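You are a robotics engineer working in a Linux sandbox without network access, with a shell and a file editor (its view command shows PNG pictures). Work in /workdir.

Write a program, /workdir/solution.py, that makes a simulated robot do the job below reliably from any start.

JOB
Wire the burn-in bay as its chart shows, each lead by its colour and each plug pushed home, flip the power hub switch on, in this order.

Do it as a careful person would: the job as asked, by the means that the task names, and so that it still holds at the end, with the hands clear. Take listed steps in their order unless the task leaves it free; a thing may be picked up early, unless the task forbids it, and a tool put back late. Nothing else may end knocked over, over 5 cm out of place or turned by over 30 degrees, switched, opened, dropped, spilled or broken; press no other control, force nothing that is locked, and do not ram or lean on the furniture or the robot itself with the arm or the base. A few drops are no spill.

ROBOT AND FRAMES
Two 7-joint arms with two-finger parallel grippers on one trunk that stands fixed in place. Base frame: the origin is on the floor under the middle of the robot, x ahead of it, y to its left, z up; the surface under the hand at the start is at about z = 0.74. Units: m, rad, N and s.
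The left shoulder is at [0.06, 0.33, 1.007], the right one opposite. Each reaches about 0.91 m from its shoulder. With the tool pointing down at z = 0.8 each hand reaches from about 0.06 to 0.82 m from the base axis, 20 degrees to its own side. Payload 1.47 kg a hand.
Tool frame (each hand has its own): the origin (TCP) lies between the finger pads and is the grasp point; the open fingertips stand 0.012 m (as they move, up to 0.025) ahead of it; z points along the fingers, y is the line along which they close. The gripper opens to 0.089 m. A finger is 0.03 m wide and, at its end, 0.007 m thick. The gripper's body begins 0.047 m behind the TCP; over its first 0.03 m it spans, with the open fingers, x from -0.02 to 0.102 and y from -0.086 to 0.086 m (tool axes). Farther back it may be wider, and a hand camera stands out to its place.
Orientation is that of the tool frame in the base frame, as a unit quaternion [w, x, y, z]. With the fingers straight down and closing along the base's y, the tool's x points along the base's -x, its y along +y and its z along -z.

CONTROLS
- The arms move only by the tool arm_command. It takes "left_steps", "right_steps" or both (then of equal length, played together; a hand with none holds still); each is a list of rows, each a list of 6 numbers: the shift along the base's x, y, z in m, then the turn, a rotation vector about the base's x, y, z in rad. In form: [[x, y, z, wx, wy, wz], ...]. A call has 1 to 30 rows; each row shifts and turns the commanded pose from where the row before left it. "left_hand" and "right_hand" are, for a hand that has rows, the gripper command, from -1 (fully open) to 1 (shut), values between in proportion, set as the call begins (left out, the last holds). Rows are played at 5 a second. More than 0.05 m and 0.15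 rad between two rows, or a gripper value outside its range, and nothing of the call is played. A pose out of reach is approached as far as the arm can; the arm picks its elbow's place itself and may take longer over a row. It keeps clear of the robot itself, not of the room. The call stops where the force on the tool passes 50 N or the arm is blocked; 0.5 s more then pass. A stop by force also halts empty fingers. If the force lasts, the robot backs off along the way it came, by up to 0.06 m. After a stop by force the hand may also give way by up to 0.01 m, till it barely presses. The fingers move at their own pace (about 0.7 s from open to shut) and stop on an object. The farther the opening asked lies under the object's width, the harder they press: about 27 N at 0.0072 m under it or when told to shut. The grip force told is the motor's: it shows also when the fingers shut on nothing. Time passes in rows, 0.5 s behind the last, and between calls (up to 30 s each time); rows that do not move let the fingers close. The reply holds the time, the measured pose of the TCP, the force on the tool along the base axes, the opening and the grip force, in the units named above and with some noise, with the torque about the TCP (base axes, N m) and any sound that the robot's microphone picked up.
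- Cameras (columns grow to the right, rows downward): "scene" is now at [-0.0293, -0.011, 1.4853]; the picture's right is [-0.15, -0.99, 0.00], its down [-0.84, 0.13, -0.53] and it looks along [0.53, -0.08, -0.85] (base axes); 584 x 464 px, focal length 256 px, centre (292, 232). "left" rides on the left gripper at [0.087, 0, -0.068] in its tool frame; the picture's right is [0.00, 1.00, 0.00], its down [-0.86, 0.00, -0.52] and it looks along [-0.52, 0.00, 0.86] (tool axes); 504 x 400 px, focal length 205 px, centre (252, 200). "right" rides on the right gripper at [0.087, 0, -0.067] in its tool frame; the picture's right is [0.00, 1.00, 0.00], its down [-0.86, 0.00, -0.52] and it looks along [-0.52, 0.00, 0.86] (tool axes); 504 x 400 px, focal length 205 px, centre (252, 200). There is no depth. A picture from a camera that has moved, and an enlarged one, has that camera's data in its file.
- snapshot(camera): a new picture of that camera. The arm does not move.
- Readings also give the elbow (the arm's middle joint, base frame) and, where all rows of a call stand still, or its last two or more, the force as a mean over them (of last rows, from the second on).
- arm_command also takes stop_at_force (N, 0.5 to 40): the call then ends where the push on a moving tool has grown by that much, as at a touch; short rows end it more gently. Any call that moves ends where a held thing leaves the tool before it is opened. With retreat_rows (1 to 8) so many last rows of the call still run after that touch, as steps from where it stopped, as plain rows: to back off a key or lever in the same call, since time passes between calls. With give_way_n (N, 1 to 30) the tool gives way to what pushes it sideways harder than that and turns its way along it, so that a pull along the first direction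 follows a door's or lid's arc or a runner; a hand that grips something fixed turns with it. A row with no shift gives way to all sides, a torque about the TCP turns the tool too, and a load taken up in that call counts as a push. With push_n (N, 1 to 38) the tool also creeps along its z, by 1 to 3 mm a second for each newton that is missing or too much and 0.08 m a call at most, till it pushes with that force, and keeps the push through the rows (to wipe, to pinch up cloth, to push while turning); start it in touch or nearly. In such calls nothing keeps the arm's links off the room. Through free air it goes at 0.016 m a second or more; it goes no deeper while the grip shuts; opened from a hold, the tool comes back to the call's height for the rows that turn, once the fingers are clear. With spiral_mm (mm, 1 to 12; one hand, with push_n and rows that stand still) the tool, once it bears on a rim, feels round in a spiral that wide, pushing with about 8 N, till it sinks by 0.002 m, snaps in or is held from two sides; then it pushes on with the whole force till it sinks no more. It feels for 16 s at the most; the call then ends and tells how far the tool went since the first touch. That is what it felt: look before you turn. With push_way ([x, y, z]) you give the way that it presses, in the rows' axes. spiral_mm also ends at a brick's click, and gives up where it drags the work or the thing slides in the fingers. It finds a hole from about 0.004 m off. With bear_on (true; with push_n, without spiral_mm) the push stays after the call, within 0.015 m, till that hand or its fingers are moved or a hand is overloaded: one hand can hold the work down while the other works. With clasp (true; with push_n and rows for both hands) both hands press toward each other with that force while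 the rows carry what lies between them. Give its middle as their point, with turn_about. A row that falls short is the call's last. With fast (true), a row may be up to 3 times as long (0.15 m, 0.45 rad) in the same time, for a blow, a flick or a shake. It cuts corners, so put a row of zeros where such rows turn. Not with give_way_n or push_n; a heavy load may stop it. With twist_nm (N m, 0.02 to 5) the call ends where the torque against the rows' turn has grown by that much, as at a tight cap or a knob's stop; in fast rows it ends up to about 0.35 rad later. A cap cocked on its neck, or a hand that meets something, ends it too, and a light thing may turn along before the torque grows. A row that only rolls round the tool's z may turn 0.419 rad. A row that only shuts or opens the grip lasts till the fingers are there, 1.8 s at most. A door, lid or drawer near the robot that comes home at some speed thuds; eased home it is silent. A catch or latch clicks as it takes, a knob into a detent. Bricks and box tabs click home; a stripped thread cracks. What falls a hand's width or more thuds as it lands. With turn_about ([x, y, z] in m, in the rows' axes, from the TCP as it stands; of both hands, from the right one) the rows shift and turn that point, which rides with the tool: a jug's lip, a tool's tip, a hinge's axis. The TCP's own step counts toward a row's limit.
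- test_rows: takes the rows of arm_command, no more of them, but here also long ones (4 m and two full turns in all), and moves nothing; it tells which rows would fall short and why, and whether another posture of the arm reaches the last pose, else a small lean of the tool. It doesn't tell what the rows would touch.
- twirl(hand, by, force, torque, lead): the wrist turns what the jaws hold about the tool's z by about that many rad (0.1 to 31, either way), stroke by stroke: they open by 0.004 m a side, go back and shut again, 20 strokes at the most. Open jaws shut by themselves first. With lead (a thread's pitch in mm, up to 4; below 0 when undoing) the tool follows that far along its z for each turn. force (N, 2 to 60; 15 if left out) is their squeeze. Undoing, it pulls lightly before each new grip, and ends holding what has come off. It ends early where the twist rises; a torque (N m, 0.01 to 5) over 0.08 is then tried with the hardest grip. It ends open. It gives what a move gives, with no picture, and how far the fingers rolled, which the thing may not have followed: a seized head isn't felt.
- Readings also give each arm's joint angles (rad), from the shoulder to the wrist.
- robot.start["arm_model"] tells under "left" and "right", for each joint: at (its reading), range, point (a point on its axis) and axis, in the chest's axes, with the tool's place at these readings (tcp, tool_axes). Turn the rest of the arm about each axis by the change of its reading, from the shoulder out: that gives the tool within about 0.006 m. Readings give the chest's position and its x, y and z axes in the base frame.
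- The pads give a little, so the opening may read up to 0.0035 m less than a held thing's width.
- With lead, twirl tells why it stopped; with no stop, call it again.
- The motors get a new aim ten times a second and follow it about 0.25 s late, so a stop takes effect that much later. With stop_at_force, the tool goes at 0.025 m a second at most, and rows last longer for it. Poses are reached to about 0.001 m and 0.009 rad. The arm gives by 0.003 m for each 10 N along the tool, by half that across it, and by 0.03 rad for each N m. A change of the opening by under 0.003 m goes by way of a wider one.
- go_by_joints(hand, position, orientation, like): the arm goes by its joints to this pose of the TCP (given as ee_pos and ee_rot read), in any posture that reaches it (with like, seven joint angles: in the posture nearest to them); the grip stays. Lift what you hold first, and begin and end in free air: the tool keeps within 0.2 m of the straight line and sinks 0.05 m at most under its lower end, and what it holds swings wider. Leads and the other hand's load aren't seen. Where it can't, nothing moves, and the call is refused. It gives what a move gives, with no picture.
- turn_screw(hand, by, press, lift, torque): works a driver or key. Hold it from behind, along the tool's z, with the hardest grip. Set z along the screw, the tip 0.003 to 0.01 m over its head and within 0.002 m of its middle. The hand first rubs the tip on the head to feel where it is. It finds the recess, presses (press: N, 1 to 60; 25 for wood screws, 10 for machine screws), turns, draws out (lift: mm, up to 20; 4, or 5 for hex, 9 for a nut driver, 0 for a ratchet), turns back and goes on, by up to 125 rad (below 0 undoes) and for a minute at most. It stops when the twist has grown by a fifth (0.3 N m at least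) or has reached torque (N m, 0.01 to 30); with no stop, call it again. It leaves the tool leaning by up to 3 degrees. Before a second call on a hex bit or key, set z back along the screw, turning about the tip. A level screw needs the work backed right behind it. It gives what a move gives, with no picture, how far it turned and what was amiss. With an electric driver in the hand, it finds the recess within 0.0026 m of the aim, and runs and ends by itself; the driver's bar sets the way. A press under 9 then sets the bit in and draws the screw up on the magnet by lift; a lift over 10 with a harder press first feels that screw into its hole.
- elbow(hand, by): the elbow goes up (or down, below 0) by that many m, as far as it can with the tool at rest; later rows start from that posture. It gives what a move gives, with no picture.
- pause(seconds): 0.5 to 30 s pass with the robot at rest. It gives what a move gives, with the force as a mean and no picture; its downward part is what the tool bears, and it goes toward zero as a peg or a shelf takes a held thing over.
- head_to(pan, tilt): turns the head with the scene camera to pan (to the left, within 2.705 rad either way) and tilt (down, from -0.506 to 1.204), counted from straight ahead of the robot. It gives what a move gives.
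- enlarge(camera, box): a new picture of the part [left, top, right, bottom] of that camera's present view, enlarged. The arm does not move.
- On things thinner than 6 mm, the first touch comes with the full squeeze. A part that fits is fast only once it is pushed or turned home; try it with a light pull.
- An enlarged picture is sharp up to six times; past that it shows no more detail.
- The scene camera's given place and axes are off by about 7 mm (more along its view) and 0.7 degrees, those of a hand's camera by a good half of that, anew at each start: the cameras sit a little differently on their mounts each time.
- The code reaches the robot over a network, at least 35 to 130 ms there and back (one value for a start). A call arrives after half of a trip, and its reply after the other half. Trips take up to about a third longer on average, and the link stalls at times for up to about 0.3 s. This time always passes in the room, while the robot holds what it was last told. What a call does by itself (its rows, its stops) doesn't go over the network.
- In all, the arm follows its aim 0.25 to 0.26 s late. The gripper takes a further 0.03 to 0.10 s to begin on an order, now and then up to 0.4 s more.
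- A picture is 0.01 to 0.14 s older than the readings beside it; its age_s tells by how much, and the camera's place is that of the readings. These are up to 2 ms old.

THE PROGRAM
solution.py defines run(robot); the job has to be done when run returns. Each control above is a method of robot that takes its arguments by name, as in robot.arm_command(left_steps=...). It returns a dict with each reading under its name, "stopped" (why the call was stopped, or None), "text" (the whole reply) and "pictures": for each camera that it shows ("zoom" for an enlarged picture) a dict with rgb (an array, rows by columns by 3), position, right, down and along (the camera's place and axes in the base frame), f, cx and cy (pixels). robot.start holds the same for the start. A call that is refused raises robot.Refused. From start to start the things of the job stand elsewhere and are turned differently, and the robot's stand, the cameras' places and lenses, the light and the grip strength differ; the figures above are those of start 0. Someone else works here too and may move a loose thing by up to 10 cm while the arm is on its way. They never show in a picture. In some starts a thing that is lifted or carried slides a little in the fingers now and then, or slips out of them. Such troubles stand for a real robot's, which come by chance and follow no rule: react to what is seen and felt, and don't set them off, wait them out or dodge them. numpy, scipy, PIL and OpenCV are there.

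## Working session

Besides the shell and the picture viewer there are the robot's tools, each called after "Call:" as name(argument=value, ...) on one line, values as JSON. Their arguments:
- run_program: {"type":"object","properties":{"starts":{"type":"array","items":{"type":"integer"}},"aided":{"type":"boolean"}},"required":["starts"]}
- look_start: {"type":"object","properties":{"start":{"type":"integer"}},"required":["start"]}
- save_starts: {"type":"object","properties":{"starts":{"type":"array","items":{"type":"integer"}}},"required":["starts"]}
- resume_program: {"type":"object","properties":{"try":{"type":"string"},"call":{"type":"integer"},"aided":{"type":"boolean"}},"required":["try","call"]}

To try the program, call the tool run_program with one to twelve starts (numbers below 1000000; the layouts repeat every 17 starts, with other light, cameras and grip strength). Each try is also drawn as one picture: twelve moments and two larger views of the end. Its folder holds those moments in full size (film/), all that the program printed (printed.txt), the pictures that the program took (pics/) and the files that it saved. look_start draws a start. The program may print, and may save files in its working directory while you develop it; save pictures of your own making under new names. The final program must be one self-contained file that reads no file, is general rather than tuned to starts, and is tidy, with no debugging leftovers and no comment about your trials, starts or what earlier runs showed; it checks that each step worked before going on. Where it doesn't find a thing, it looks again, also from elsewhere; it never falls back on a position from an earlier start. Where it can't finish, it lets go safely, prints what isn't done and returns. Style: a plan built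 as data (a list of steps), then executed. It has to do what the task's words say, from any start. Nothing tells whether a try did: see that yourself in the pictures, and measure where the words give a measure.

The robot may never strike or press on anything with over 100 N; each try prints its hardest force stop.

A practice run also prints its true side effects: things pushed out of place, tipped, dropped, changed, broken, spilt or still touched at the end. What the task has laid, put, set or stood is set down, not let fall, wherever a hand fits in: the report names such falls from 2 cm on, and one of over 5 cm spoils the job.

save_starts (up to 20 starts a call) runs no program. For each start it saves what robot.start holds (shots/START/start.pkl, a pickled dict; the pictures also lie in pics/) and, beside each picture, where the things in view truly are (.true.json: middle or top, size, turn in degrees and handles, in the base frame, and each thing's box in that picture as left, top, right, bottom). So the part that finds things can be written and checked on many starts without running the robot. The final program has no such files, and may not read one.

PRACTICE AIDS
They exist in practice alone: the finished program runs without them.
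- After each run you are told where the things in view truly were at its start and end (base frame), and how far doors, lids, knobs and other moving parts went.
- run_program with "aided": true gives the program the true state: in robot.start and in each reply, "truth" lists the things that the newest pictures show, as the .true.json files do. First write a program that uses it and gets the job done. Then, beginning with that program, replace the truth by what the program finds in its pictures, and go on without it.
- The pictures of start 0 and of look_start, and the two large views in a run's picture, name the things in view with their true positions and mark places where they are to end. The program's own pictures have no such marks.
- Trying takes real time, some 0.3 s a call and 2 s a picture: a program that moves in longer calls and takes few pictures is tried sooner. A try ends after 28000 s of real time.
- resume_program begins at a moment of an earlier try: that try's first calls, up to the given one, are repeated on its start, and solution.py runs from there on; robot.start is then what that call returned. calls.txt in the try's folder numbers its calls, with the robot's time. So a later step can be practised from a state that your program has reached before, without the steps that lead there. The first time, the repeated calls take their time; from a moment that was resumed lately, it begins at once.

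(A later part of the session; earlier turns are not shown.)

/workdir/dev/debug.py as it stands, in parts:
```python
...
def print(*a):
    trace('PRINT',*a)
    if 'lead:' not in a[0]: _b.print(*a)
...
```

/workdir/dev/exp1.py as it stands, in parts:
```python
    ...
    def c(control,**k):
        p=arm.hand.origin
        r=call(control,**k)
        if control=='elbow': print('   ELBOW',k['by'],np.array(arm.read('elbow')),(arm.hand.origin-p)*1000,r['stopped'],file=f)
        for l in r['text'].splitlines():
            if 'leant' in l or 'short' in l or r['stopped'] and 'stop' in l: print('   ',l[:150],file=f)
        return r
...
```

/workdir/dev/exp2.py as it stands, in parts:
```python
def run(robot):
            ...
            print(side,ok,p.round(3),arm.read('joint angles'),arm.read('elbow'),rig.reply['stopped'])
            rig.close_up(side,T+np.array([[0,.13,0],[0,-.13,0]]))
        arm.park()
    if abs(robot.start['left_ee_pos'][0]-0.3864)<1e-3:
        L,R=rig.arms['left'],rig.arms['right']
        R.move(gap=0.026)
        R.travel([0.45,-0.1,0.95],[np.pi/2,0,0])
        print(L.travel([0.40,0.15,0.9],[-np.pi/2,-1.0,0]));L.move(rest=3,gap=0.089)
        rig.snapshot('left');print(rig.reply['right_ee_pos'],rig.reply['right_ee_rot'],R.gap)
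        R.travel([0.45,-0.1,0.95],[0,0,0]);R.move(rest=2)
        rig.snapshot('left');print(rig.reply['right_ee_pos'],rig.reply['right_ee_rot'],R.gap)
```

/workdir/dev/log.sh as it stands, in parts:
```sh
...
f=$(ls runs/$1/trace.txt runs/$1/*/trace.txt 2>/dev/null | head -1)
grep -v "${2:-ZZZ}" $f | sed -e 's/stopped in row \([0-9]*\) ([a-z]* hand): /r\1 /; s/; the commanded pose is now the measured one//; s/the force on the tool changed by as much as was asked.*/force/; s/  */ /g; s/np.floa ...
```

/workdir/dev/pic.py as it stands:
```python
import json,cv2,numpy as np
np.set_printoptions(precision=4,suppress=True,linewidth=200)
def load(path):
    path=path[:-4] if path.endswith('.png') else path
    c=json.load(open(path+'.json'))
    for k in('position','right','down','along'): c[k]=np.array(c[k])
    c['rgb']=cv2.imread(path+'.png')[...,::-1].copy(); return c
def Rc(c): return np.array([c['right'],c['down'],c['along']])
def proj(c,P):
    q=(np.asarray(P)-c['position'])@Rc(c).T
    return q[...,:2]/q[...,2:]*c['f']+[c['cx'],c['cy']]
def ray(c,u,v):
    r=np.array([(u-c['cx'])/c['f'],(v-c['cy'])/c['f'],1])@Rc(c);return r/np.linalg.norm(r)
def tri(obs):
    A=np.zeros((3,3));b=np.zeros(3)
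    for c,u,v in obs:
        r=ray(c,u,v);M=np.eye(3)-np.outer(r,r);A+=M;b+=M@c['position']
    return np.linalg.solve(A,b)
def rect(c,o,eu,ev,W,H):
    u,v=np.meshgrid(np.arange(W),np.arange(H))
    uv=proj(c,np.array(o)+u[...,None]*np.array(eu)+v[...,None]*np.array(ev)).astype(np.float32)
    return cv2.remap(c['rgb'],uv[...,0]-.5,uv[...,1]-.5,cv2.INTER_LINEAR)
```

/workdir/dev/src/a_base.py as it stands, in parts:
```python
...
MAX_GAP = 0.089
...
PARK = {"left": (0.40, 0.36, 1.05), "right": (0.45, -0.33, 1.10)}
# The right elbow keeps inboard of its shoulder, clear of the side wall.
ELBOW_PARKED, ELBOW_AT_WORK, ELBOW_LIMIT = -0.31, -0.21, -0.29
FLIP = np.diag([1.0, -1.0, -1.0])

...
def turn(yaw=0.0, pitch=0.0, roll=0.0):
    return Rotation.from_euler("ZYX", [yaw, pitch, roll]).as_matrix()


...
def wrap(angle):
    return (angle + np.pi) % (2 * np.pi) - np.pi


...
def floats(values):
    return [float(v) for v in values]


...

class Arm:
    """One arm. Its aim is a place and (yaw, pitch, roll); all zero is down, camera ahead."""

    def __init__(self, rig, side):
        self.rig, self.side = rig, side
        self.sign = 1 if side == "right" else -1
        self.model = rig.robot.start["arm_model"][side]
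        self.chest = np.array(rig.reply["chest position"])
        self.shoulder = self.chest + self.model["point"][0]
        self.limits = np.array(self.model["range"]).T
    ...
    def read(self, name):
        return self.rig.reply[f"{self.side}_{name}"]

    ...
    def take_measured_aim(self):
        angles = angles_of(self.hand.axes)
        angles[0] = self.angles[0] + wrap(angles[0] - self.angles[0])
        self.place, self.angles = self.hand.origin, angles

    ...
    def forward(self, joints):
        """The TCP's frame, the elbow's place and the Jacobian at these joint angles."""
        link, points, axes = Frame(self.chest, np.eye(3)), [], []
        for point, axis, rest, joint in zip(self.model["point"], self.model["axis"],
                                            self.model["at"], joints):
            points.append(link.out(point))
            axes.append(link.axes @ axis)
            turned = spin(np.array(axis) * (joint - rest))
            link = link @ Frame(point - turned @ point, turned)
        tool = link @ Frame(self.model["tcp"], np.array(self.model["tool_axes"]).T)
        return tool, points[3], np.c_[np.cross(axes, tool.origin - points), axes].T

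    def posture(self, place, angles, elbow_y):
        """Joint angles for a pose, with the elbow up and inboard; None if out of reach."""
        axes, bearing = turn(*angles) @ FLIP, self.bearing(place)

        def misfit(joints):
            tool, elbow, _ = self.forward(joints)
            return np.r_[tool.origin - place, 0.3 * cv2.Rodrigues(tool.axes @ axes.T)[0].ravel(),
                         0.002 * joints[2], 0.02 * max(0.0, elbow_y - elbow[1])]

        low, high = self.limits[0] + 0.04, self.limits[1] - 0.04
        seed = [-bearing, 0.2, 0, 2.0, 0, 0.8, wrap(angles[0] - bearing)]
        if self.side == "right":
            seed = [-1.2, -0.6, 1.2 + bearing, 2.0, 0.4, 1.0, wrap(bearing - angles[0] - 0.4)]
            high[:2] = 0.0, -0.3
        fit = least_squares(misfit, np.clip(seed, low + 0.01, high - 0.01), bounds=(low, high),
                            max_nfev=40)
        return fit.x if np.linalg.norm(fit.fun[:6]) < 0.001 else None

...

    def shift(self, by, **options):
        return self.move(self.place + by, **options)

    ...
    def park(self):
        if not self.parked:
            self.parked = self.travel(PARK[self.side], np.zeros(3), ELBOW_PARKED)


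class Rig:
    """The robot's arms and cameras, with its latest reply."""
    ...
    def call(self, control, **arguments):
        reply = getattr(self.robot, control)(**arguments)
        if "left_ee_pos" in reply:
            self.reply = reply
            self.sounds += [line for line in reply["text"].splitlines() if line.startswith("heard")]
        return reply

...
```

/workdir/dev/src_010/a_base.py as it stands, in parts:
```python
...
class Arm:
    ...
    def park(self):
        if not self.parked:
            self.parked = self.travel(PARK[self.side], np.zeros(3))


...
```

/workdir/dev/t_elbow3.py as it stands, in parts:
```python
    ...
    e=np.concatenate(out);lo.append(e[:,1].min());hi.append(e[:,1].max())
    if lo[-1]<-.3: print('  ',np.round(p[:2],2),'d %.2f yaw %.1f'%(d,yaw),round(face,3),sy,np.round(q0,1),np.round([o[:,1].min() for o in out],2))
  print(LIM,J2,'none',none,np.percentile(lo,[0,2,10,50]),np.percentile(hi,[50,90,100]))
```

Call:
run_program(starts=[2,14], aided=true)

```text
start 2: the program ran to its end; ended at 265 s after 148 calls; force stops 0; side effects: none; picture: runs/013_start2/film.png
truly, at the start (base frame, m): purple usb lead middle [0.476, 0.026, 0.742]; purple plug middle [0.448, -0.066, 0.744], turned 175.0 degrees; purple plug middle [0.487, -0.069, 0.744], turned 175.0 degrees; yellow network lead middle [0.332, 0.056, 0.744]; yellow plug middle [0.347, -0.06, 0.746], turned -163.0 degrees; yellow plug middle [0.386, -0.049, 0.746], turned -163.0 degrees; green network lead middle [0.402, -0.369, 0.743]; green plug middle [0.436, -0.225, 0.746], turned -21.0 degrees; green plug middle [0.473, -0.24, 0.746], turned -21.0 degrees; red power lead middle [0.295, 0.11, 0.743]; red plug middle [0.258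, -0.021, 0.746], turned 173.0 degrees; red plug middle [0.29, -0.024, 0.746], turned 173.0 degrees; orange power lead middle [0.306, -0.307, 0.743]; orange plug middle [0.26, -0.2, 0.746], turned 13.0 degrees; orange plug middle [0.299, -0.191, 0.746], turned 13.0 degrees; power hub switch middle [0.597, -0.222, 0.813], slid to 0.0 (shut 0.0, open 0.016)
truly, at the end (base frame, m): purple usb lead middle [0.476, 0.026, 0.742]; purple plug middle [0.448, -0.066, 0.744], turned 175.0 degrees; purple plug middle [0.487, -0.069, 0.744], turned 175.0 degrees; yellow network lead middle [0.332, 0.056, 0.744]; yellow plug middle [0.347, -0.06, 0.746], turned -163.0 degrees; yellow plug middle [0.386, -0.049, 0.746], turned -163.0 degrees; green network lead middle [0.402, -0.369, 0.743]; green plug middle [0.436, -0.225, 0.746], turned -21.0 degrees; green plug middle [0.473, -0.24, 0.746], turned -21.0 degrees; red power lead middle [0.295, 0.11, 0.743]; red plug middle [0.258, -0.021, 0.746], turned 173.0 degrees; red plug middle [0.29, -0.024, 0.746], turned 173.0 degrees; orange power lead middle [0.306, -0.307, 0.743]; orange plug middle [0.26, -0.2, 0.746], turned 13.0 degrees; orange plug middle [0.299, -0.191, 0.746], turned 13.0 degrees; power hub switch middle [0.597, -0.222, 0.813], slid to 0.0 (shut 0.0, open 0.016)
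truly, parts that move: power hub switch slides from 0 (shut) to 16 (open) mm: 0 at the start, 0 to 0 on the way, 0 at the end

start 14: the program ran to its end; ended at 275 s after 150 calls; force stops 0; side effects: pressed on wallx+ with the arm or base; picture: runs/013_start14/film.png
truly, at the start (base frame, m): purple usb lead middle [0.505, 0.095, 0.742]; purple plug middle [0.491, -0.001, 0.744], turned -177.0 degrees; purple plug middle [0.531, 0.002, 0.744], turned -177.0 degrees; yellow network lead middle [0.409, 0.08, 0.743]; yellow plug middle [0.411, -0.037, 0.746], turned -169.0 degrees; yellow plug middle [0.451, -0.03, 0.746], turned -169.0 degrees; green network lead middle [0.384, -0.327, 0.742]; green plug middle [0.364, -0.179, 0.746], turned -20.0 degrees; green plug middle [0.401, -0.193, 0.746], turned -20.0 degrees; red power lead middle [0.255, 0.157, 0.743]; red plug middle [0.232, 0.023, 0.746], turned 179.0 degrees; red plug middle [0.272, 0.022, 0.746], turned 179.0 degrees; orange power lead middle [0.329, -0.374, 0.743]; orange plug middle [0.281, -0.268, 0.746], turned 14.0 degrees; orange plug middle [0.32, -0.258, 0.746], turned 14.0 degrees; power hub switch middle [0.597, -0.172, 0.813], slid to 0.0 (shut 0.0, open 0.016)
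truly, at the end (base frame, m): purple usb lead middle [0.505, 0.095, 0.742]; purple plug middle [0.491, -0.001, 0.744], turned -177.0 degrees; purple plug middle [0.531, 0.002, 0.744], turned -177.0 degrees; yellow network lead middle [0.409, 0.08, 0.743]; yellow plug middle [0.411, -0.037, 0.746], turned -169.0 degrees; yellow plug middle [0.451, -0.03, 0.746], turned -169.0 degrees; green network lead middle [0.384, -0.327, 0.742]; green plug middle [0.364, -0.179, 0.746], turned -20.0 degrees; green plug middle [0.401, -0.193, 0.746], turned -20.0 degrees; red power lead middle [0.255, 0.157, 0.743]; red plug middle [0.232, 0.023, 0.746], turned 179.0 degrees; red plug middle [0.272, 0.022, 0.746], turned 179.0 degrees; orange power lead middle [0.329, -0.374, 0.743]; orange plug middle [0.281, -0.268, 0.746], turned 14.0 degrees; orange plug middle [0.32, -0.258, 0.746], turned 14.0 degrees; power hub switch middle [0.597, -0.172, 0.813], slid to 0.0 (shut 0.0, open 0.016)
truly, parts that move: power hub switch slides from 0 (shut) to 16 (open) mm: 0 at the start, 0 to 0 on the way, 0 at the end
```

```bash
cd /workdir && cat runs/013_start*/trace.txt
```

```text
   ELBOW -0.02 [ 0.02 -0.38  1.3 ] [-0.4 -0.7 -0.7] stopped (right hand): the arm was blocked (forearm on something outside); the commanded pose is now the measured one
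    the right forearm leant on something, up to 24 N
    stops so far: 1
    stopped (right hand): the arm was blocked (forearm on something outside); the commanded pose is now the measured one
   ELBOW 0.02 [ 0.02 -0.38  1.3 ] [ 0.3 -0.1  0.1] None
   ELBOW 0.02 [ 0.02 -0.38  1.3 ] [0. 0. 0.] None
   ELBOW 0.02 [ 0.02 -0.38  1.3 ] [0. 0. 0.] None
    the right forearm leant on something, up to 89 N
    stops so far: 2
    stopped in row 2 (right hand): the arm was blocked (forearm on something outside); the commanded pose is now the measured one
    the right forearm leant on something, up to 31 N
   ELBOW -0.02 [ 0.16 -0.24  1.27] [0.3 0.  0.4] None
[ 0.24 -0.19] d 0.234 yaw -0.5 -0.351 [-0.24 -0.24 -0.31 -0.38 -0.34 -0.3  -0.24] [ 0.14 -0.45  0.72  3.05  0.61  0.53  0.74] err 0.0344
   ELBOW -0.02 [-0.07 -0.26  1.27] [0.2 0.  0. ] None
   ELBOW -0.02 [-0.05 -0.36  1.28] [ 2.  -7.1  2.7] stopped (right hand): the arm was blocked (forearm on something outside); the commanded pose is now the measured one
    the right forearm leant on something, up to 107 N
    stops so far: 3
    stopped (right hand): the arm was blocked (forearm on something outside); the commanded pose is now the measured one
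[ 0.29 -0.29] d 0.231 yaw 0.6 -0.05 [-0.23 -0.24 -0.27 -0.26 -0.27 -0.26 -0.28] [-0.32 -0.46  0.68  3.06  0.58  0.53 -0.82] err 0.0079
   ELBOW -0.02 [-0.06 -0.22  1.26] [0.3 0.3 0.2] None
[ 0.28 -0.36] d 0.223 yaw 1.7 -0.05 [-0.24 -0.24 -0.28 -0.27 -0.11 -0.1  -0.13] [-0.36 -0.45  0.36  3.1   0.34  0.49 -2.02] err 0.0016
   ELBOW -0.02 [-0.08 -0.23  1.25] [ 0.3  0.2 -0.1] None
[ 0.29 -0.24] d 0.245 yaw -0.8 -0.05 [-0.22 -0.23 -0.27 -0.27 -0.18 -0.15 -0.2 ] [-0.26 -0.43  0.83  3.    0.65  0.53  0.7 ] err 0.0011
   ELBOW -0.02 [-0.09 -0.25  1.25] [ 0.2  0.2 -0.1] None
   ELBOW -0.02 [-0.1  -0.24  1.24] [ 0.  -0.2  0. ] None
   ELBOW -0.02 [ 0.16 -0.21  1.26] [-0.3  0.2  0.2] None
[ 0.27 -0.2 ] d 0.249 yaw 0.9 -0.351 [-0.24 -0.24 -0.28 -0.28 -0.28 -0.25 -0.21] [-0.12 -0.42  0.88  2.99  0.67  0.53 -0.8 ] err 0.0010
   ELBOW -0.02 [ 0.07 -0.39  1.3 ] [-0.8 -0.8 -1. ] stopped (right hand): the arm was blocked (forearm on something outside); the commanded pose is now the measured one
    the right forearm leant on something, up to 20 N
    stops so far: 4
    stopped (right hand): the arm was blocked (forearm on something outside); the commanded pose is now the measured one
   ELBOW 0.02 [ 0.07 -0.39  1.3 ] [ 1.1 -0.1 -0.1] None
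    the right forearm leant on something, up to 9 N
   ELBOW 0.02 [ 0.07 -0.39  1.3 ] [-0.1 -0.1  0. ] None
   ELBOW 0.02 [ 0.07 -0.39  1.3 ] [0. 0. 0.] None
    the right forearm leant on something, up to 80 N
    stops so far: 5
    stopped in row 2 (right hand): the arm was blocked (forearm on something outside); the commanded pose is now the measured one
   ELBOW 0.02 [ 0.07 -0.38  1.3 ] [-0.1 -0.1  0. ] None
   ELBOW 0.02 [ 0.07 -0.38  1.3 ] [0. 0. 0.] None
   ELBOW 0.02 [ 0.07 -0.38  1.3 ] [0. 0. 0.] None
   ELBOW 0.02 [ 0.07 -0.38  1.3 ] [0. 0. 0.] None
    the right forearm leant on something, up to 44 N
    stops so far: 6
    stopped in row 3 (right hand): the arm was blocked (forearm on something outside); the commanded pose is now the measured one
   ELBOW 0.02 [ 0.07 -0.38  1.3 ] [0. 0. 0.] None
   ELBOW 0.02 [ 0.07 -0.38  1.3 ] [0. 0. 0.] None
   ELBOW 0.02 [ 0.07 -0.38  1.3 ] [0. 0. 0.] None
   ELBOW 0.02 [ 0.07 -0.38  1.3 ] [0. 0. 0.] None
    the right forearm leant on something, up to 59 N
    stops so far: 7
    stopped in row 4 (right hand): the arm was blocked; the commanded pose is now the measured one
   ELBOW 0.02 [ 0.08 -0.37  1.3 ] [-0.1 -0.1  0. ] None
   ELBOW 0.02 [ 0.08 -0.37  1.3 ] [0.1 0.  0. ] None
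   ELBOW 0.02 [ 0.08 -0.37  1.3 ] [0. 0. 0.] None
   ELBOW 0.02 [ 0.08 -0.37  1.3 ] [0. 0. 0.] None
    the right forearm leant on something, up to 55 N
    stops so far: 8
    stopped in row 3 (right hand): the arm was blocked; the commanded pose is now the measured one
[ 0.22 -0.14] d 0.249 yaw -1.1 -0.351 [-0.23 -0.23 -0.31 -0.38 -0.38 -0.37 -0.37] [ 0.22 -0.4   0.81  2.99  0.61  0.52  1.56] err 0.3119
   ELBOW -0.02 [-0.02 -0.2   1.26] [0.3 0.1 0.3] None
[ 0.3  -0.35] d 0.245 yaw 1.0 -0.05 [-0.22 -0.23 -0.28 -0.25 -0.12 -0.1  -0.14] [-0.51 -0.36  0.54  3.02  0.41  0.47 -1.38] err 0.0009
   ELBOW -0.02 [ 0.02 -0.38  1.3 ] [-0.2 11.6 -0.8] stopped (right hand): the arm was blocked (forearm on something outside); the commanded pose is now the measured one
    the right forearm leant on something, up to 28 N
    stops so far: 9
    stopped (right hand): the arm was blocked (forearm on something outside); the commanded pose is now the measured one
   ELBOW 0.02 [ 0.02 -0.38  1.3 ] [-0.1 -0.1  0. ] None
   ELBOW 0.02 [ 0.02 -0.38  1.3 ] [0. 0. 0.] None
   ELBOW 0.02 [ 0.02 -0.38  1.3 ] [0. 0. 0.] None
    the right forearm leant on something, up to 24 N
    stops so far: 10
    stopped in row 2 (right hand): the arm was blocked (forearm on something outside); the commanded pose is now the measured one
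[ 0.22 -0.18] d 0.220 yaw 1.5 -0.05 [-0.24 -0.25 -0.34 -0.38 -0.26 -0.24 -0.27] [ 0.36 -0.5   0.59  3.1   0.55  0.54 -1.07] err 0.0342
[ 0.27 -0.1 ] d 0.314 yaw 1.7 -0.05 [-0.24 -0.24 -0.21 -0.22 -0.09 -0.08 -0.11] [-0.51 -0.53  1.5   2.73  0.93  0.68 -1.55] err 0.0017
   ELBOW -0.02 [-0.1  -0.24  1.24] [0.2 0.1 0.9] None
[ 0.26 -0.13] d 0.282 yaw 0.2 -0.218 [-0.23 -0.23 -0.25 -0.26 -0.2  -0.18 -0.21] [-0.28 -0.43  1.24  2.86  0.8   0.58 -0.04] err 0.0015
[ 0.3  -0.01] d 0.397 yaw 2.2 -0.218 [-0.26 -0.26 -0.2  -0.24 -0.17 -0.16 -0.18] [-1.08 -0.32  2.06  2.49  0.55  0.57 -1.68] err 0.0017
   ELBOW -0.02 [-0.03 -0.36  1.29] [ 0.3 -7.3 -2.8] stopped (right hand): the arm was blocked (forearm on something outside); the commanded pose is now the measured one
    the right forearm leant on something, up to 229 N
    stops so far: 11
    stopped (right hand): the arm was blocked (forearm on something outside); the commanded pose is now the measured one
[ 0.29 -0.27] d 0.241 yaw -0.1 -0.05 [-0.23 -0.24 -0.27 -0.26 -0.26 -0.25 -0.28] [-0.32 -0.43  0.78  3.02  0.62  0.52 -0.01] err 0.0083
   ELBOW -0.02 [ 0.   -0.21  1.28] [0.  0.2 0.3] None
[ 0.38 -0.14] d 0.374 yaw 0.4 -0.351 [-0.24 -0.25 -0.21 -0.22 -0.27 -0.25 -0.26] [-1.24 -0.36  1.85  2.56  0.67  0.58 -0.37] err 0.0009
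[ 0.22 -0.07] d 0.303 yaw 3.0 -0.351 [-0.24 -0.23 -0.2  -0.21 -0.07 -0.08 -0.09] [-0.33 -0.99  1.52  2.73  1.26  1.06 -2.84] err 0.0013
   ELBOW -0.02 [-0.04 -0.2   1.25] [0.5 0.1 0.2] None
[ 0.29 -0.37] d 0.229 yaw 1.1 -0.218 [-0.22 -0.24 -0.28 -0.26 -0.18 -0.17 -0.2 ] [-0.45 -0.42  0.42  3.08  0.37  0.48 -1.51] err 0.0021
   ELBOW -0.02 [ 0.11 -0.44  1.28] [ 0.7 -0.6 -0.4] stopped (right hand): the arm was blocked (forearm on something outside); the commanded pose is now the measured one
    the right forearm leant on something, up to 21 N
    stops so far: 1
    stopped (right hand): the arm was blocked (forearm on something outside); the commanded pose is now the measured one
   ELBOW 0.02 [ 0.07 -0.41  1.3 ] [-0.1 -0.3  0.2] None
   ELBOW 0.02 [ 0.05 -0.38  1.3 ] [0. 0. 0.] None
   ELBOW 0.02 [ 0.04 -0.38  1.3 ] [0.  0.1 0.1] None
[ 0.23 -0.15] d 0.246 yaw 0.2 -0.05 [-0.21 -0.22 -0.31 -0.42 -0.24 -0.22 -0.26] [ 0.16 -0.43  0.85  3.    0.66  0.54  0.14] err 0.0027
   ELBOW -0.02 [-0.1  -0.27  1.25] [-0.2  0.3 -0.1] None
[ 0.26 -0.18] d 0.249 yaw 0.8 -0.218 [-0.24 -0.24 -0.29 -0.3  -0.24 -0.21 -0.26] [-0.02 -0.43  0.88  2.99  0.68  0.55 -0.57] err 0.0018
   ELBOW -0.02 [-0.03 -0.21  1.26] [ 1.1 -0.1 -0.1] None
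[ 0.29 -0.36] d 0.237 yaw 0.2 -0.05 [-0.23 -0.25 -0.28 -0.26 -0.16 -0.14 -0.18] [-0.42 -0.38  0.41  3.06  0.34  0.46 -0.52] err 0.0013
   ELBOW -0.02 [-0.06 -0.43  1.26] [ 0.  -1.2 -1.3] stopped (right hand): the arm was blocked (forearm on something outside); the commanded pose is now the measured one
    the right forearm leant on something, up to 36 N
    stops so far: 2
    stopped (right hand): the arm was blocked (forearm on something outside); the commanded pose is now the measured one
    the right forearm leant on something, up to 13 N
   ELBOW -0.02 [ 0.16 -0.23  1.27] [ 0.2 -0.3  0.9] None
[ 0.28 -0.31] d 0.220 yaw 0.0 -0.351 [-0.22 -0.23 -0.28 -0.26 -0.34 -0.29 -0.23] [-0.28 -0.49  0.54  3.1   0.51  0.53 -0.29] err 0.0020
   ELBOW -0.02 [-0.06 -0.41  1.27] [-0.5 -1.  -0.6] stopped (right hand): the arm was blocked (forearm on something outside); the commanded pose is now the measured one
    the right forearm leant on something, up to 44 N
    stops so far: 3
    stopped (right hand): the arm was blocked (forearm on something outside); the commanded pose is now the measured one
[ 0.29 -0.32] d 0.229 yaw -0.7 -0.05 [-0.23 -0.24 -0.27 -0.25 -0.24 -0.22 -0.26] [-0.37 -0.45  0.6   3.07  0.52  0.5   0.44] err 0.0027
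   ELBOW -0.02 [-0.04 -0.21  1.26] [ 0.   0.4 -0.1] None
   ELBOW -0.02 [-0.04 -0.21  1.26] [ 0.1 -0.1  0.1] None
   ELBOW -0.02 [-0.04 -0.21  1.26] [0. 0. 0.] None
   ELBOW -0.02 [-0.04 -0.21  1.26] [0. 0. 0.] None
   ELBOW 0.02 [ 0.12 -0.32  1.3 ] [0. 0. 0.] None
   ELBOW 0.02 [ 0.12 -0.32  1.3 ] [0. 0. 0.] None
   ELBOW 0.02 [ 0.12 -0.32  1.3 ] [0. 0. 0.] None
   ELBOW 0.02 [ 0.12 -0.32  1.3 ] [0. 0. 0.] None
[ 0.3  -0.34] d 0.237 yaw 3.2 -0.218 [-0.22 -0.23 -0.27 -0.25 -0.32 -0.34 -0.31] [-0.47 -0.41  0.58  3.04  0.48  0.49  2.73] err 0.0021
   ELBOW 0.02 [ 0.11 -0.3   1.3 ] [0.3 0.4 0.1] None
   ELBOW 0.02 [ 0.11 -0.3   1.3 ] [ 0.  -0.1 -0.1] None
   ELBOW 0.02 [ 0.11 -0.3   1.3 ] [0. 0. 0.] None
   ELBOW 0.02 [ 0.11 -0.3   1.3 ] [0. 0. 0.] None
   ELBOW -0.02 [ 0.11 -0.24  1.28] [-0.1  0.9  0. ] None
[ 0.36 -0.04] d 0.423 yaw -1.2 -0.351 [-0.26 -0.31 -0.32 -0.32 -0.33 -0.23 -0.23] [-0.18  0.35  0.92  2.4  -0.52  0.59  2.34] err 0.0027
   ELBOW -0.02 [ 0.06 -0.23  1.29] [-0.5  0.2  0. ] None
   ELBOW -0.02 [ 0.06 -0.19  1.27] [ 0.2 -0.2  0.1] None
[ 0.43 -0.31] d 0.368 yaw -1.4 -0.05 [-0.26 -0.28 -0.22 -0.21 -0.18 -0.16 -0.21] [-1.65 -0.38  1.8   2.58  0.7   0.59  0.91] err 0.0017
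   ELBOW -0.02 [-0.02 -0.23  1.27] [0.4 0.4 0.2] None
   ELBOW -0.02 [-0.04 -0.2   1.25] [-0.2 -0.3 -0.1] None
[ 0.31 -0.11] d 0.335 yaw 0.4 -0.351 [-0.26 -0.26 -0.27 -0.26 -0.24 -0.23 -0.23] [-0.65 -0.15  1.43  2.72  0.34  0.46  0.04] err 0.0023
   ELBOW -0.02 [-0.03 -0.22  1.27] [ 0.  -0.3 -0.1] None
   ELBOW -0.02 [-0.05 -0.19  1.25] [0.1 0.2 0.1] None
   ELBOW -0.02 [-0.06 -0.17  1.23] [-0.1 -0.2 -0.2] None
[ 0.31 -0.12] d 0.328 yaw -0.7 -0.351 [-0.24 -0.24 -0.24 -0.24 -0.26 -0.24 -0.25] [-0.67 -0.28  1.46  2.72  0.59  0.53  0.95] err 0.0019
[ 0.26 -0.15] d 0.270 yaw 2.0 -0.05 [-0.24 -0.24 -0.25 -0.26 -0.1  -0.09 -0.11] [-0.29 -0.49  1.21  2.9   0.87  0.62 -1.86] err 0.0019
   ELBOW -0.02 [ 0.06 -0.22  1.28] [ 0.1 -1.1  0. ] None
[ 0.44 -0.16] d 0.413 yaw -0.1 -0.351 [-0.25 -0.29 -0.18 -0.2  -0.27 -0.24 -0.26] [-1.55 -0.45  2.01  2.42  0.7   0.65 -0.02] err 0.0014
   ELBOW -0.02 [-0.04 -0.19  1.26] [0.  0.3 0.1] None
   ELBOW -0.02 [-0.05 -0.18  1.24] [ 0.3 -0.4 -0.1] None
   ELBOW -0.02 [ 0.13 -0.18  1.25] [-0.2 -0.4  0.2] None
[ 0.28 -0.02] d 0.385 yaw -1.5 -0.218 [-0.24 -0.23 -0.19 -0.22 -0.26 -0.21 -0.21] [-0.83 -0.45  1.85  2.51  0.77  0.65  1.87] err 0.0014
```

```bash
cd /workdir
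cat > dev/t_elbow.py <<'E'
exec(open('/workdir/dev/env.py').read())
class R: pass
r=R();r.start=pickle.load(open('/workdir/shots/14/start.pkl','rb'))
rig=Rig(r);arm=rig.arms['right']
def rows(q,place,yaw0,yaw,n=12):
    q=np.array(q,float);p0=arm.forward(q)[0].origin;es=[]
    row=np.r_[np.array(place)-p0,0,0,yaw-yaw0]/n/2
    for s in range(2*n):
        t,e,J=arm.forward(q);q=q+np.linalg.pinv(J,0.003)@row;es.append(e)
    return q,np.array(es)
if __name__=='__main__':
  np.set_printoptions(precision=2)
  for p,yaw,real in (((.24,-.19),-.5,'-.31 [ 0.14 -0.45  0.72  3.05  0.61  0.53]'),((.29,-.29),.6,'-.27 [-0.32 -0.46  0.68  3.06  0.58  0.53]'),((.22,-.14),-1.1,'-.31 [ 0.22 -0.4   0.81  2.99  0.61  0.52]'),((.22,-.18),1.5,'-.34 [ 0.36 -0.5   0.59  3.1   0.55  0.54]'),((.27,-.1),1.7,'-.21 [-0.51 -0.53  1.5   2.73  0.93  0.68]'),((.26,-.13),.2,'-.25 [-0.28 -0.43  1.24  2.86  0.8   0.58]'),((.26,-.15),2,'-.25 [-0.29 -0.49  1.21  2.9   0.87  0.62]'),((.26,-.18),.8,'-.29 [-0.02 -0.43  0.88  2.99  0.68  0.55]'),((.3,-.01),2.2,'-.2 [-1.08 -0.32  2.06  2.49  0.55  0.57]')):
    q=arm.posture(np.r_[p,.93],[yaw,0,0],-.21);q1,e=rows(q,np.r_[p,.777],yaw,yaw);print(p,q[:3],e[0,1].round(2),'->',e[-1,1].round(2),q1[:6],real)
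E
python dev/t_elbow.py
```

```text
(0.24, -0.19) [-0.28 -1.23  0.74] -0.22 -> -0.22 [-0.3  -0.97  1.31  3.    1.22  1.01] -.31 [ 0.14 -0.45  0.72  3.05  0.61  0.53]
(0.29, -0.29) [-0.42 -0.99  0.52] -0.22 -> -0.25 [-0.42 -0.5   0.82  3.05  0.71  0.57] -.27 [-0.32 -0.46  0.68  3.06  0.58  0.53]
(0.22, -0.14) [-0.26 -1.3   0.86] -0.22 -> -0.21 [-0.26 -1.2   1.44  2.91  1.35  1.24] -.31 [ 0.22 -0.4   0.81  2.99  0.61  0.52]
(0.22, -0.18) [-0.27 -1.35  0.77] -0.22 -> -0.22 [-0.22 -1.19  1.37  3.02  1.32  1.22] -.34 [ 0.36 -0.5   0.59  3.1   0.55  0.54]
(0.27, -0.1) [-0.28 -0.92  0.94] -0.23 -> -0.2 [-0.51 -0.68  1.51  2.73  1.07  0.8 ] -.21 [-0.51 -0.53  1.5   2.73  0.93  0.68]
(0.26, -0.13) [-0.28 -1.04  0.88] -0.23 -> -0.2 [-0.43 -0.8   1.43  2.82  1.15  0.88] -.25 [-0.28 -0.43  1.24  2.86  0.8   0.58]
(0.26, -0.15) [-0.28 -1.07  0.84] -0.23 -> -0.2 [-0.41 -0.8   1.39  2.87  1.15  0.88] -.25 [-0.29 -0.49  1.21  2.9   0.87  0.62]
(0.26, -0.18) [-0.29 -1.1   0.77] -0.23 -> -0.21 [-0.38 -0.78  1.3   2.94  1.12  0.85] -.29 [-0.02 -0.43  0.88  2.99  0.68  0.55]
(0.3, -0.01) [-0.19 -0.39  1.04] -0.27 -> -0.3 [-0.13  0.32  1.02  2.49 -0.53  0.53] -.2 [-1.08 -0.32  2.06  2.49  0.55  0.57]
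```

```bash
cd /workdir && python - <<'E'
p='dev/src/a_base.py';s=open(p).read()
s=s.replace('''# The right elbow keeps inboard of its shoulder, clear of the side wall.
ELBOW_PARKED, ELBOW_AT_WORK, ELBOW_LIMIT = -0.31, -0.21, -0.29
''','''ELBOW_CLEAR, ELBOW_LIMIT = -0.29, -0.325  # the right elbow's y, on account of the side wall
SWIVELS = (0.0, 0.4, -0.4, 0.8, -0.8, 1.2, -1.2, 1.6, 2.0)  # angles of the upper arm's roll
''')
s=s.replace('''class Arm:
''','''def rows_between(start, end, step):
    """The rows that lead straight from one aim (place, angles) to another."""
    shift, change = np.subtract(end[0], start[0]), np.subtract(end[1], start[1])
    count = 1 + int(max(np.linalg.norm(shift) / step, np.linalg.norm(change) / 0.12))
    axes = [turn(*angles) for angles in np.linspace(start[1], end[1], count + 1)]
    return [floats(np.r_[shift / count, cv2.Rodrigues(b @ a.T)[0].ravel()]) for a, b in zip(axes, axes[1:])]


class Arm:
''')
a=s.index('    def posture(self');b=s.index('    def shift(self, by')
s=s[:a]+'''    def posture(self, place, angles, swivel):
        """Joint angles for an aim, with the upper arm rolled this far; None if out of reach."""
        axes, bearing = turn(*angles) @ FLIP, self.bearing(place)
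        weights = np.array([1, 1, 1, 0.3, 0.3, 0.3, 0.01])

        def misfit(joints):
            tool = self.forward(joints)[0]
            return weights * np.r_[tool.origin - place, cv2.Rodrigues(tool.axes @ axes.T)[0].ravel(),
                                   joints[2] - swivel]

        low, high = self.limits[0] + 0.04, self.limits[1] - 0.04
        seed = [self.sign * bearing - swivel, -0.3 * swivel, swivel, 2.0, 0, 0.8,
                self.sign * (bearing - angles[0])]
        fit = least_squares(misfit, np.clip(seed, low + 0.01, high - 0.01),
                            lambda joints: weights[:, None] * np.r_[self.forward(joints)[2], np.eye(7)[2:3]],
                            bounds=(low, high), max_nfev=40)
        return fit.x if np.linalg.norm(fit.fun[:6]) < 0.001 else None

    def elbow_room(self, joints, route):
        """The elbow's least y along a route of aims, if the joints turn as little as they can."""
        least = self.forward(joints)[1][1]
        for start, end in zip(route, route[1:]):
            for row in rows_between(start, end, 0.008):
                _, elbow, jacobian = self.forward(joints)
                joints = joints + np.linalg.pinv(jacobian, 0.003) @ row
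                beyond = max(0.0, *(self.limits[0] - joints), *(joints - self.limits[1]))
                least = min(least, elbow[1] - 0.2 * beyond)
        return least

    def best_posture(self, route):
        """The posture at a route's start that keeps the elbow off the wall, and the room left."""
        now, best = np.array(self.read("joint angles")), (None, -1.0)
        for swivel in SWIVELS:
            joints = self.posture(*route[0], swivel)
            if joints is not None:
                on_the_way = [self.forward(between)[1][1] for between in np.linspace(now, joints, 9)]
                room = self.elbow_room(joints, route)
                room -= 3 * max(0.0, min(ELBOW_LIMIT - 0.01, on_the_way[0]) - min(on_the_way))
                if room > best[1] + 0.004:
                    best = joints, room
                if room > ELBOW_CLEAR:
                    break
        return best

    def go_by_joints(self, place, angles, joints):
        quaternion = np.roll(Rotation.from_matrix(turn(*angles) @ FLIP).as_quat(), 1)
        try:
            reply = self.rig.call("go_by_joints", hand=self.side, position=floats(place),
                                  orientation=floats(quaternion), like=floats(joints))
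        except self.rig.robot.Refused:
            return False
        self.place, self.angles, self.parked = np.array(place), np.array(angles), False
        if reply["stopped"]:
            self.take_measured_aim()
        return not reply["stopped"]

    def travel(self, place, angles, onward=()):
        """Goes through free air, into a posture for going on to some places. False if it cannot."""
        angles = [self.bearing(place) + self.wrist(place, angles[0]), angles[1], angles[2]]
        joints, _ = self.best_posture([(stop, angles) for stop in (place, *onward)])
        return joints is not None and self.go_by_joints(place, angles, joints)

    def spare_wall(self, route):
        """In free air: changes the posture if the elbow would drift to the wall along a route."""
        route = [(self.place, self.angles), *route]
        room = self.elbow_room(self.read("joint angles"), route)
        if room < ELBOW_LIMIT:
            joints, better = self.best_posture(route)
            trace("spare", room, better)
            if better > room + 0.005:
                self.go_by_joints(self.place, self.angles, joints)

    def wrist(self, place, yaw):
        """About how far the last joint is turned with the hand upright at this place."""
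        return wrap(yaw - self.bearing(place))

    def reaches(self, place, yaw):
        """Whether the upright hand can work at this place, with room to spare in the wrist."""
        distance = np.linalg.norm((place - self.shoulder)[:2])
        return 0.22 < distance < 0.705 and abs(self.wrist(place, yaw)) < 2.85

    def move(self, place=None, angles=None, gap=None, step=0.03, rest=0, **options):
        """Moves in a straight line, then rests for some rows. False if the move was stopped."""
        place = self.place if place is None else np.array(place, float)
        angles = self.angles if angles is None else np.array(angles, float)
        rows = rows_between((self.place, self.angles), (place, angles), step) + [[0.0] * 6] * rest
        if gap is not None:
            options[f"{self.side}_hand"] = float(1 - 2 * gap / MAX_GAP)
        start, self.parked = self.angles, False
        for first in range(0, len(rows), 30):
            options[f"{self.side}_steps"] = rows[first:first + 30]
            reply = self.rig.call("arm_command", **options)
            if reply["stopped"] or "push_n" in options:
                self.angles = (start + angles) / 2
                self.take_measured_aim()
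                return not reply["stopped"]
        self.place, self.angles = place, angles
        return True

    def follow(self, route, onward, **options):
        """Moves from aim to aim, sparing the wall on the way and for the aims to come after."""
        for index, aim in enumerate(route):
            if index:
                self.spare_wall(route[index:index + 2] + (onward if index > len(route) - 3 else []))
            if not self.move(*aim, **options):
                return False
        return True

'''+s[b:]
s=s.replace("self.travel(PARK[self.side], np.zeros(3), ELBOW_PARKED)","self.travel(PARK[self.side], np.zeros(3))")
open(p,'w').write(s)
E
cat > dev/t_elbow4.py <<'E'
exec(open('/workdir/dev/env.py').read())
def trace(*a): LOG.append(a)
class R:
    Refused=KeyError
    def __init__(s): s.start=pickle.load(open('/workdir/shots/14/start.pkl','rb'));s.r=dict(s.start);s.ys=[];s.dev=0
    def put(s,q):
        t,e,_=arm.forward(q);s.r=dict(s.r);s.r['right_joint angles']=q;s.r['right_elbow']=e;s.r['right_ee_pos']=t.origin;s.r['stopped']=None;s.r['text']='';s.ys.append(e[1]);return t.origin
    def go_by_joints(s,hand,position,orientation,like):
        q0=np.array(s.r['right_joint angles']);p=[s.put(q) for q in np.linspace(q0,like,12)]
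        if np.linalg.norm(p[0]-p[-1])<0.01: s.dev=max(s.dev,np.linalg.norm(p-p[0],axis=1).max());s.dz=min(s.dz,(p-p[0])[:,2].min())
        return s.r
    def arm_command(s,right_steps,**k):
        q=np.array(s.r['right_joint angles'])
        for row in np.repeat(right_steps,3,0)/3:
            q=q+np.linalg.pinv(arm.forward(q)[2],0.003)@row;s.put(q)
        return s.r
r=R();rig=Rig(r);arm=rig.arms['right'];r.dz=0;arm.park()
np.set_printoptions(precision=2)
rng=np.random.default_rng(0);lo=[];hi=[];n=0;devs=[];t0=time.time()
for i in range(150):
    while 1:
        p=np.array([rng.uniform(.22,.58),rng.uniform(-.42,0.1),.767]);yaw=rng.uniform(-2,3.3)
        d=np.linalg.norm((p-arm.shoulder)[:2])
        if arm.reaches(p,yaw):break
    face=max(rng.choice([.545,.595,.645]),p[0]+.05);sy=rng.choice([-.351,-.351,-.218,-.05,0.02])
    r.ys=[];r.dev=r.dz=0;LOG=[]
    if not arm.travel(p+[0,0,.163],[yaw,0,0],[p]): print('NONE',p,yaw);continue
    arm.move(p);A=arm.angles;Z=np.zeros(3);up=p+[0,0,.043];st=np.array([face-.11,sy,.8]);home=np.array([face-.018,sy,.8])
    onward=[(home,Z),(home+[0,0,.13],Z)]
    arm.follow([(up,A),((up+st)/2,A/2),(st,Z)],onward,step=0.01);arm.spare_wall(onward)
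    for a in onward: arm.move(*a)
    arm.park()
    lo.append(min(r.ys));hi.append(max(r.ys));n+=len(LOG);devs.append((r.dev,r.dz))
    if lo[-1]<-.34: print(p[:2],'d %.2f yaw %.1f'%(d,yaw),round(face,3),sy,round(lo[-1],3),np.argmin(r.ys),len(r.ys),[np.round(l[1:],2) for l in LOG])
np.set_printoptions(precision=3)
print(np.percentile(lo,[0,2,10,50]),np.percentile(hi,[50,90,100]),n,np.percentile(devs,[0,10,50,90,100],axis=0).T,(time.time()-t0)/150,arm.read('joint angles'),arm.read('elbow'))
E
python dev/t_elbow4.py
```

```text
[0.42 0.07] d 0.53 yaw 2.3 0.645 -0.351 -0.341 208 216 []
[0.36 0.1 ] d 0.52 yaw 2.9 0.545 -0.351 -0.342 228 234 [array([-0.33, -0.2 ])]
[ 0.52 -0.12] d 0.50 yaw 0.5 0.645 -0.351 -0.342 147 156 []
[ 0.58 -0.28] d 0.52 yaw 2.4 0.627 -0.351 -0.345 144 150 []
[ 0.52 -0.17] d 0.49 yaw 0.5 0.645 -0.351 -0.343 137 144 []
[ 0.45 -0.07] d 0.47 yaw 1.0 0.545 -0.351 -0.358 49 186 [array([-0.33, -0.15])]
[0.5  0.01] d 0.56 yaw -0.6 0.645 -0.351 -0.343 203 210 [array([-0.33, -0.26])]
[ 0.48 -0.12] d 0.47 yaw 2.8 0.645 -0.218 -0.344 150 156 []
[-0.358 -0.343 -0.334 -0.29 ] [-0.131 -0.05  -0.035] 14 [[ 0.     0.     0.     0.     0.506]
 [-0.026  0.     0.     0.     0.   ]] 0.6873044268290202 [-0.488 -0.323  0.4    1.958  0.124  1.483 -0.118] [ 0.028 -0.29   1.3  ]
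```

```bash
cd /workdir && python - <<'E'
p='dev/src/a_base.py';s=open(p).read()
a=s.index('    def best_posture(self');b=s.index('    def go_by_joints(self')
s=s[:a]+'''    def best_posture(self, route, sway):
        """The posture at a route's start that keeps the elbow off the wall, and the room left.

        On the way into it, the tool may be at most so far from that start.
        """
        now, best = np.array(self.read("joint angles")), (None, -1.0)
        for swivel in SWIVELS:
            joints = self.posture(*route[0], swivel)
            way = [] if joints is None else [self.forward(between) for between in np.linspace(now, joints, 9)]
            if way and all(np.linalg.norm(tool.origin - route[0][0]) < sway for tool, _, _ in way):
                ys = [elbow[1] for _, elbow, _ in way]
                room = (min(ELBOW_CLEAR, self.elbow_room(joints, route))
                        - 3 * max(0.0, min(ELBOW_LIMIT - 0.01, ys[0]) - min(ys)))
                if room > best[1] + 0.003:
                    best = joints, room
                if room >= ELBOW_CLEAR:
                    break
        return best

'''+s[b:]
s=s.replace("for stop in (place, *onward)])","for stop in (place, *onward)], np.inf)").replace("self.best_posture(route)","self.best_posture(route, 0.025)")
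open(p,'w').write(s)
E
sed -i 's/range(150)/range(300)/; s/\/150/\/300/' dev/t_elbow4.py; python dev/t_elbow4.py
```

```text
[ 0.3  -0.27] d 0.25 yaw 2.9 0.645 -0.218 -0.366 7 186 [array([-0.37, -0.35]), array([-0.35, -0.32])]
[ 0.23 -0.07] d 0.31 yaw -0.8 0.595 -0.218 -0.352 8 186 [array([-0.37, -0.29])]
[ 0.45 -0.33] d 0.39 yaw 2.4 0.595 -0.05 -0.348 6 174 []
[ 0.5  -0.41] d 0.44 yaw -1.3 0.645 -0.351 -0.359 6 120 []
[-0.366 -0.336 -0.334 -0.29 ] [-0.133 -0.059 -0.037] 49 [[ 0.     0.     0.     0.004  0.023]
 [-0.021 -0.001  0.     0.     0.   ]] 0.6574676132202149 [ 1.608  0.827 -2.175  1.905  0.661  1.745 -0.625] [ 0.096 -0.133  1.227]
```

```bash
cd /workdir && python - <<'E'
p='dev/src/a_base.py';s=open(p).read()
s=s.replace("return fit.x if np.linalg.norm(fit.fun[:6]) < 0.001 else None","return fit.x if np.linalg.norm(fit.fun) < 0.001 else None")
s=s.replace("ELBOW_CLEAR, ELBOW_LIMIT = -0.29, -0.325","ELBOW_CLEAR, ELBOW_LIMIT = -0.295, -0.325")
open(p,'w').write(s)
p='dev/t_elbow4.py';s=open(p).read()
s=s.replace("    arm.park()\n","    arm.park();PK[tuple(np.round(arm.read('joint angles')[:3],1))]+=1\n").replace("rng=np","PK=Counter();rng=np")+"print(PK)\n"
open(p,'w').write(s)
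E
python dev/t_elbow4.py | sed 's/np.float64//g'
```

```text
[ 0.43 -0.06] d 0.46 yaw -1.3 0.545 -0.351 -0.344 179 186 [array([-0.33, -0.33]), array([-0.33, -0.32])]
[0.48 0.05] d 0.56 yaw -0.2 0.545 -0.351 -0.345 215 222 [array([-0.33, -0.33]), array([-0.33, -0.33]), array([-0.33, -0.32])]
[ 0.45 -0.07] d 0.47 yaw 1.0 0.545 -0.351 -0.344 179 186 [array([-0.33, -0.32])]
[ 0.38 -0.02] d 0.44 yaw 1.3 0.545 -0.351 -0.345 203 210 [array([-0.36, -0.33]), array([-0.33, -0.33]), array([-0.33, -0.32])]
[ 0.43 -0.04] d 0.47 yaw -1.2 0.545 -0.351 -0.344 185 192 [array([-0.33, -0.33]), array([-0.33, -0.32])]
[ 0.35 -0.17] d 0.33 yaw -0.9 0.545 -0.351 -0.345 161 168 [array([-0.39, -0.33]), array([-0.33, -0.33]), array([-0.33, -0.32])]
[ 0.35 -0.04] d 0.41 yaw 1.1 0.545 -0.351 -0.345 203 210 [array([-0.37, -0.33]), array([-0.33, -0.33]), array([-0.33, -0.32])]
[ 0.5  -0.41] d 0.45 yaw 1.0 0.548 -0.351 -0.354 29 126 [array([-0.35, -0.32])]
[0.41 0.01] d 0.49 yaw 1.0 0.545 -0.351 -0.345 197 204 [array([-0.33, -0.33]), array([-0.33, -0.33]), array([-0.33, -0.32])]
[ 0.46 -0.04] d 0.49 yaw 1.0 0.545 -0.351 -0.344 186 192 [array([-0.33, -0.3 ])]
[ 0.5  -0.41] d 0.44 yaw -1.3 0.645 -0.351 -0.354 29 132 [array([-0.36, -0.3 ])]
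[ 0.49 -0.32] d 0.43 yaw -1.6 0.545 -0.351 -0.345 143 150 [array([-0.34, -0.33]), array([-0.33, -0.32])]
[ 0.49 -0.11] d 0.48 yaw 0.9 0.545 -0.351 -0.344 168 174 [array([-0.33, -0.31])]
[ 0.49 -0.39] d 0.43 yaw -0.6 0.645 -0.351 -0.348 29 120 [array([-0.35, -0.3 ])]
[ 0.5  -0.42] d 0.45 yaw 1.3 0.595 -0.218 -0.342 10 156 [array([-0.33, -0.3 ])]
[-0.354 -0.345 -0.336 -0.317] [-0.17  -0.066 -0.037] 81 [[ 0.     0.     0.     0.008  0.023]
 [-0.021 -0.006  0.     0.     0.   ]] 0.7559522422154744 [-0.488 -0.323  0.4    1.958  0.124  1.483 -0.118] [ 0.028 -0.29   1.3  ]
Counter({((-0.5), (-0.3), (0.4)): 300})
```

```bash
cd /workdir
python - <<'E'
import json,glob,numpy as np
for s in range(17):
    t=None
    objs={}
    for f in sorted(glob.glob(f'shots/{s}/pics/*scene*.true.json')):
        t=json.load(open(f))
    t=t if isinstance(t,list) else t.get('things',t)
    sw=[o for o in t if 'switch' in o['name']][0];c=sw.get('centre')
    face=round(c[0]-.052,3);hub=round(c[1]-.008,3)
    out=[]
    for o in t:
        if o['name'].endswith('plug'):
            y=np.radians(o['yaw']+90);p=np.array(o['centre'][:2])-[face,hub];d=np.array([np.cos(y),np.sin(y)])
            if p[0]>-0.06: out.append(f"{o['name'][:6]} x{p[0]:.3f} y{p[1]:.2f} yaw{np.degrees((y+np.pi)%(2*np.pi)-np.pi):.0f} cable x {(p-d*0.045)[0]:.3f} {(p-d*0.085)[0]:.3f} {(p-d*0.125)[0]:.3f}")
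    print(s,face,hub,' | '.join(out))
E
```

```text
0 0.545 -0.18 purple x-0.028 y0.09 yaw-69 cable x -0.044 -0.058 -0.073
1 0.595 -0.18 
2 0.545 -0.23 purple x-0.058 y0.16 yaw-95 cable x -0.054 -0.051 -0.047
3 0.545 -0.18 purple x-0.046 y0.11 yaw-80 cable x -0.054 -0.061 -0.068
4 0.545 -0.18 purple x-0.038 y0.23 yaw-117 cable x -0.018 0.001 0.019
5 0.595 -0.23 purple x-0.046 y0.08 yaw-100 cable x -0.038 -0.031 -0.024 | green  x-0.053 y-0.00 yaw67 cable x -0.071 -0.086 -0.102
6 0.545 -0.23 purple x-0.058 y0.16 yaw-92 cable x -0.056 -0.055 -0.054
7 0.545 -0.18 purple x-0.058 y0.10 yaw-102 cable x -0.049 -0.040 -0.032 | purple x-0.018 y0.09 yaw-102 cable x -0.009 -0.000 0.008 | green  x-0.051 y-0.00 yaw55 cable x -0.077 -0.100 -0.123 | green  x-0.019 y-0.03 yaw55 cable x -0.045 -0.068 -0.091
8 0.645 -0.18 yellow x-0.056 y0.12 yaw-92 cable x -0.054 -0.053 -0.052 | green  x-0.037 y0.03 yaw113 cable x -0.019 -0.004 0.012
9 0.645 -0.23 green  x-0.031 y0.16 yaw77 cable x -0.041 -0.050 -0.059
10 0.545 -0.18 purple x-0.028 y0.18 yaw-90 cable x -0.028 -0.028 -0.028
11 0.595 -0.18 
12 0.595 -0.18 green  x-0.057 y-0.05 yaw109 cable x -0.042 -0.029 -0.016 | green  x-0.019 y-0.04 yaw109 cable x -0.004 0.009 0.022
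13 0.645 -0.18 yellow x-0.056 y0.12 yaw-117 cable x -0.036 -0.017 0.001
14 0.545 -0.18 purple x-0.054 y0.18 yaw-87 cable x -0.056 -0.058 -0.061 | purple x-0.014 y0.18 yaw-87 cable x -0.016 -0.018 -0.021
15 0.545 -0.18 purple x-0.040 y0.26 yaw-124 cable x -0.015 0.008 0.030 | green  x-0.054 y-0.06 yaw123 cable x -0.029 -0.008 0.014 | green  x-0.021 y-0.04 yaw123 cable x 0.004 0.025 0.047
16 0.595 -0.23 purple x-0.051 y0.25 yaw-120 cable x -0.028 -0.008 0.012 | purple x-0.016 y0.23 yaw-120 cable x 0.007 0.027 0.047
```

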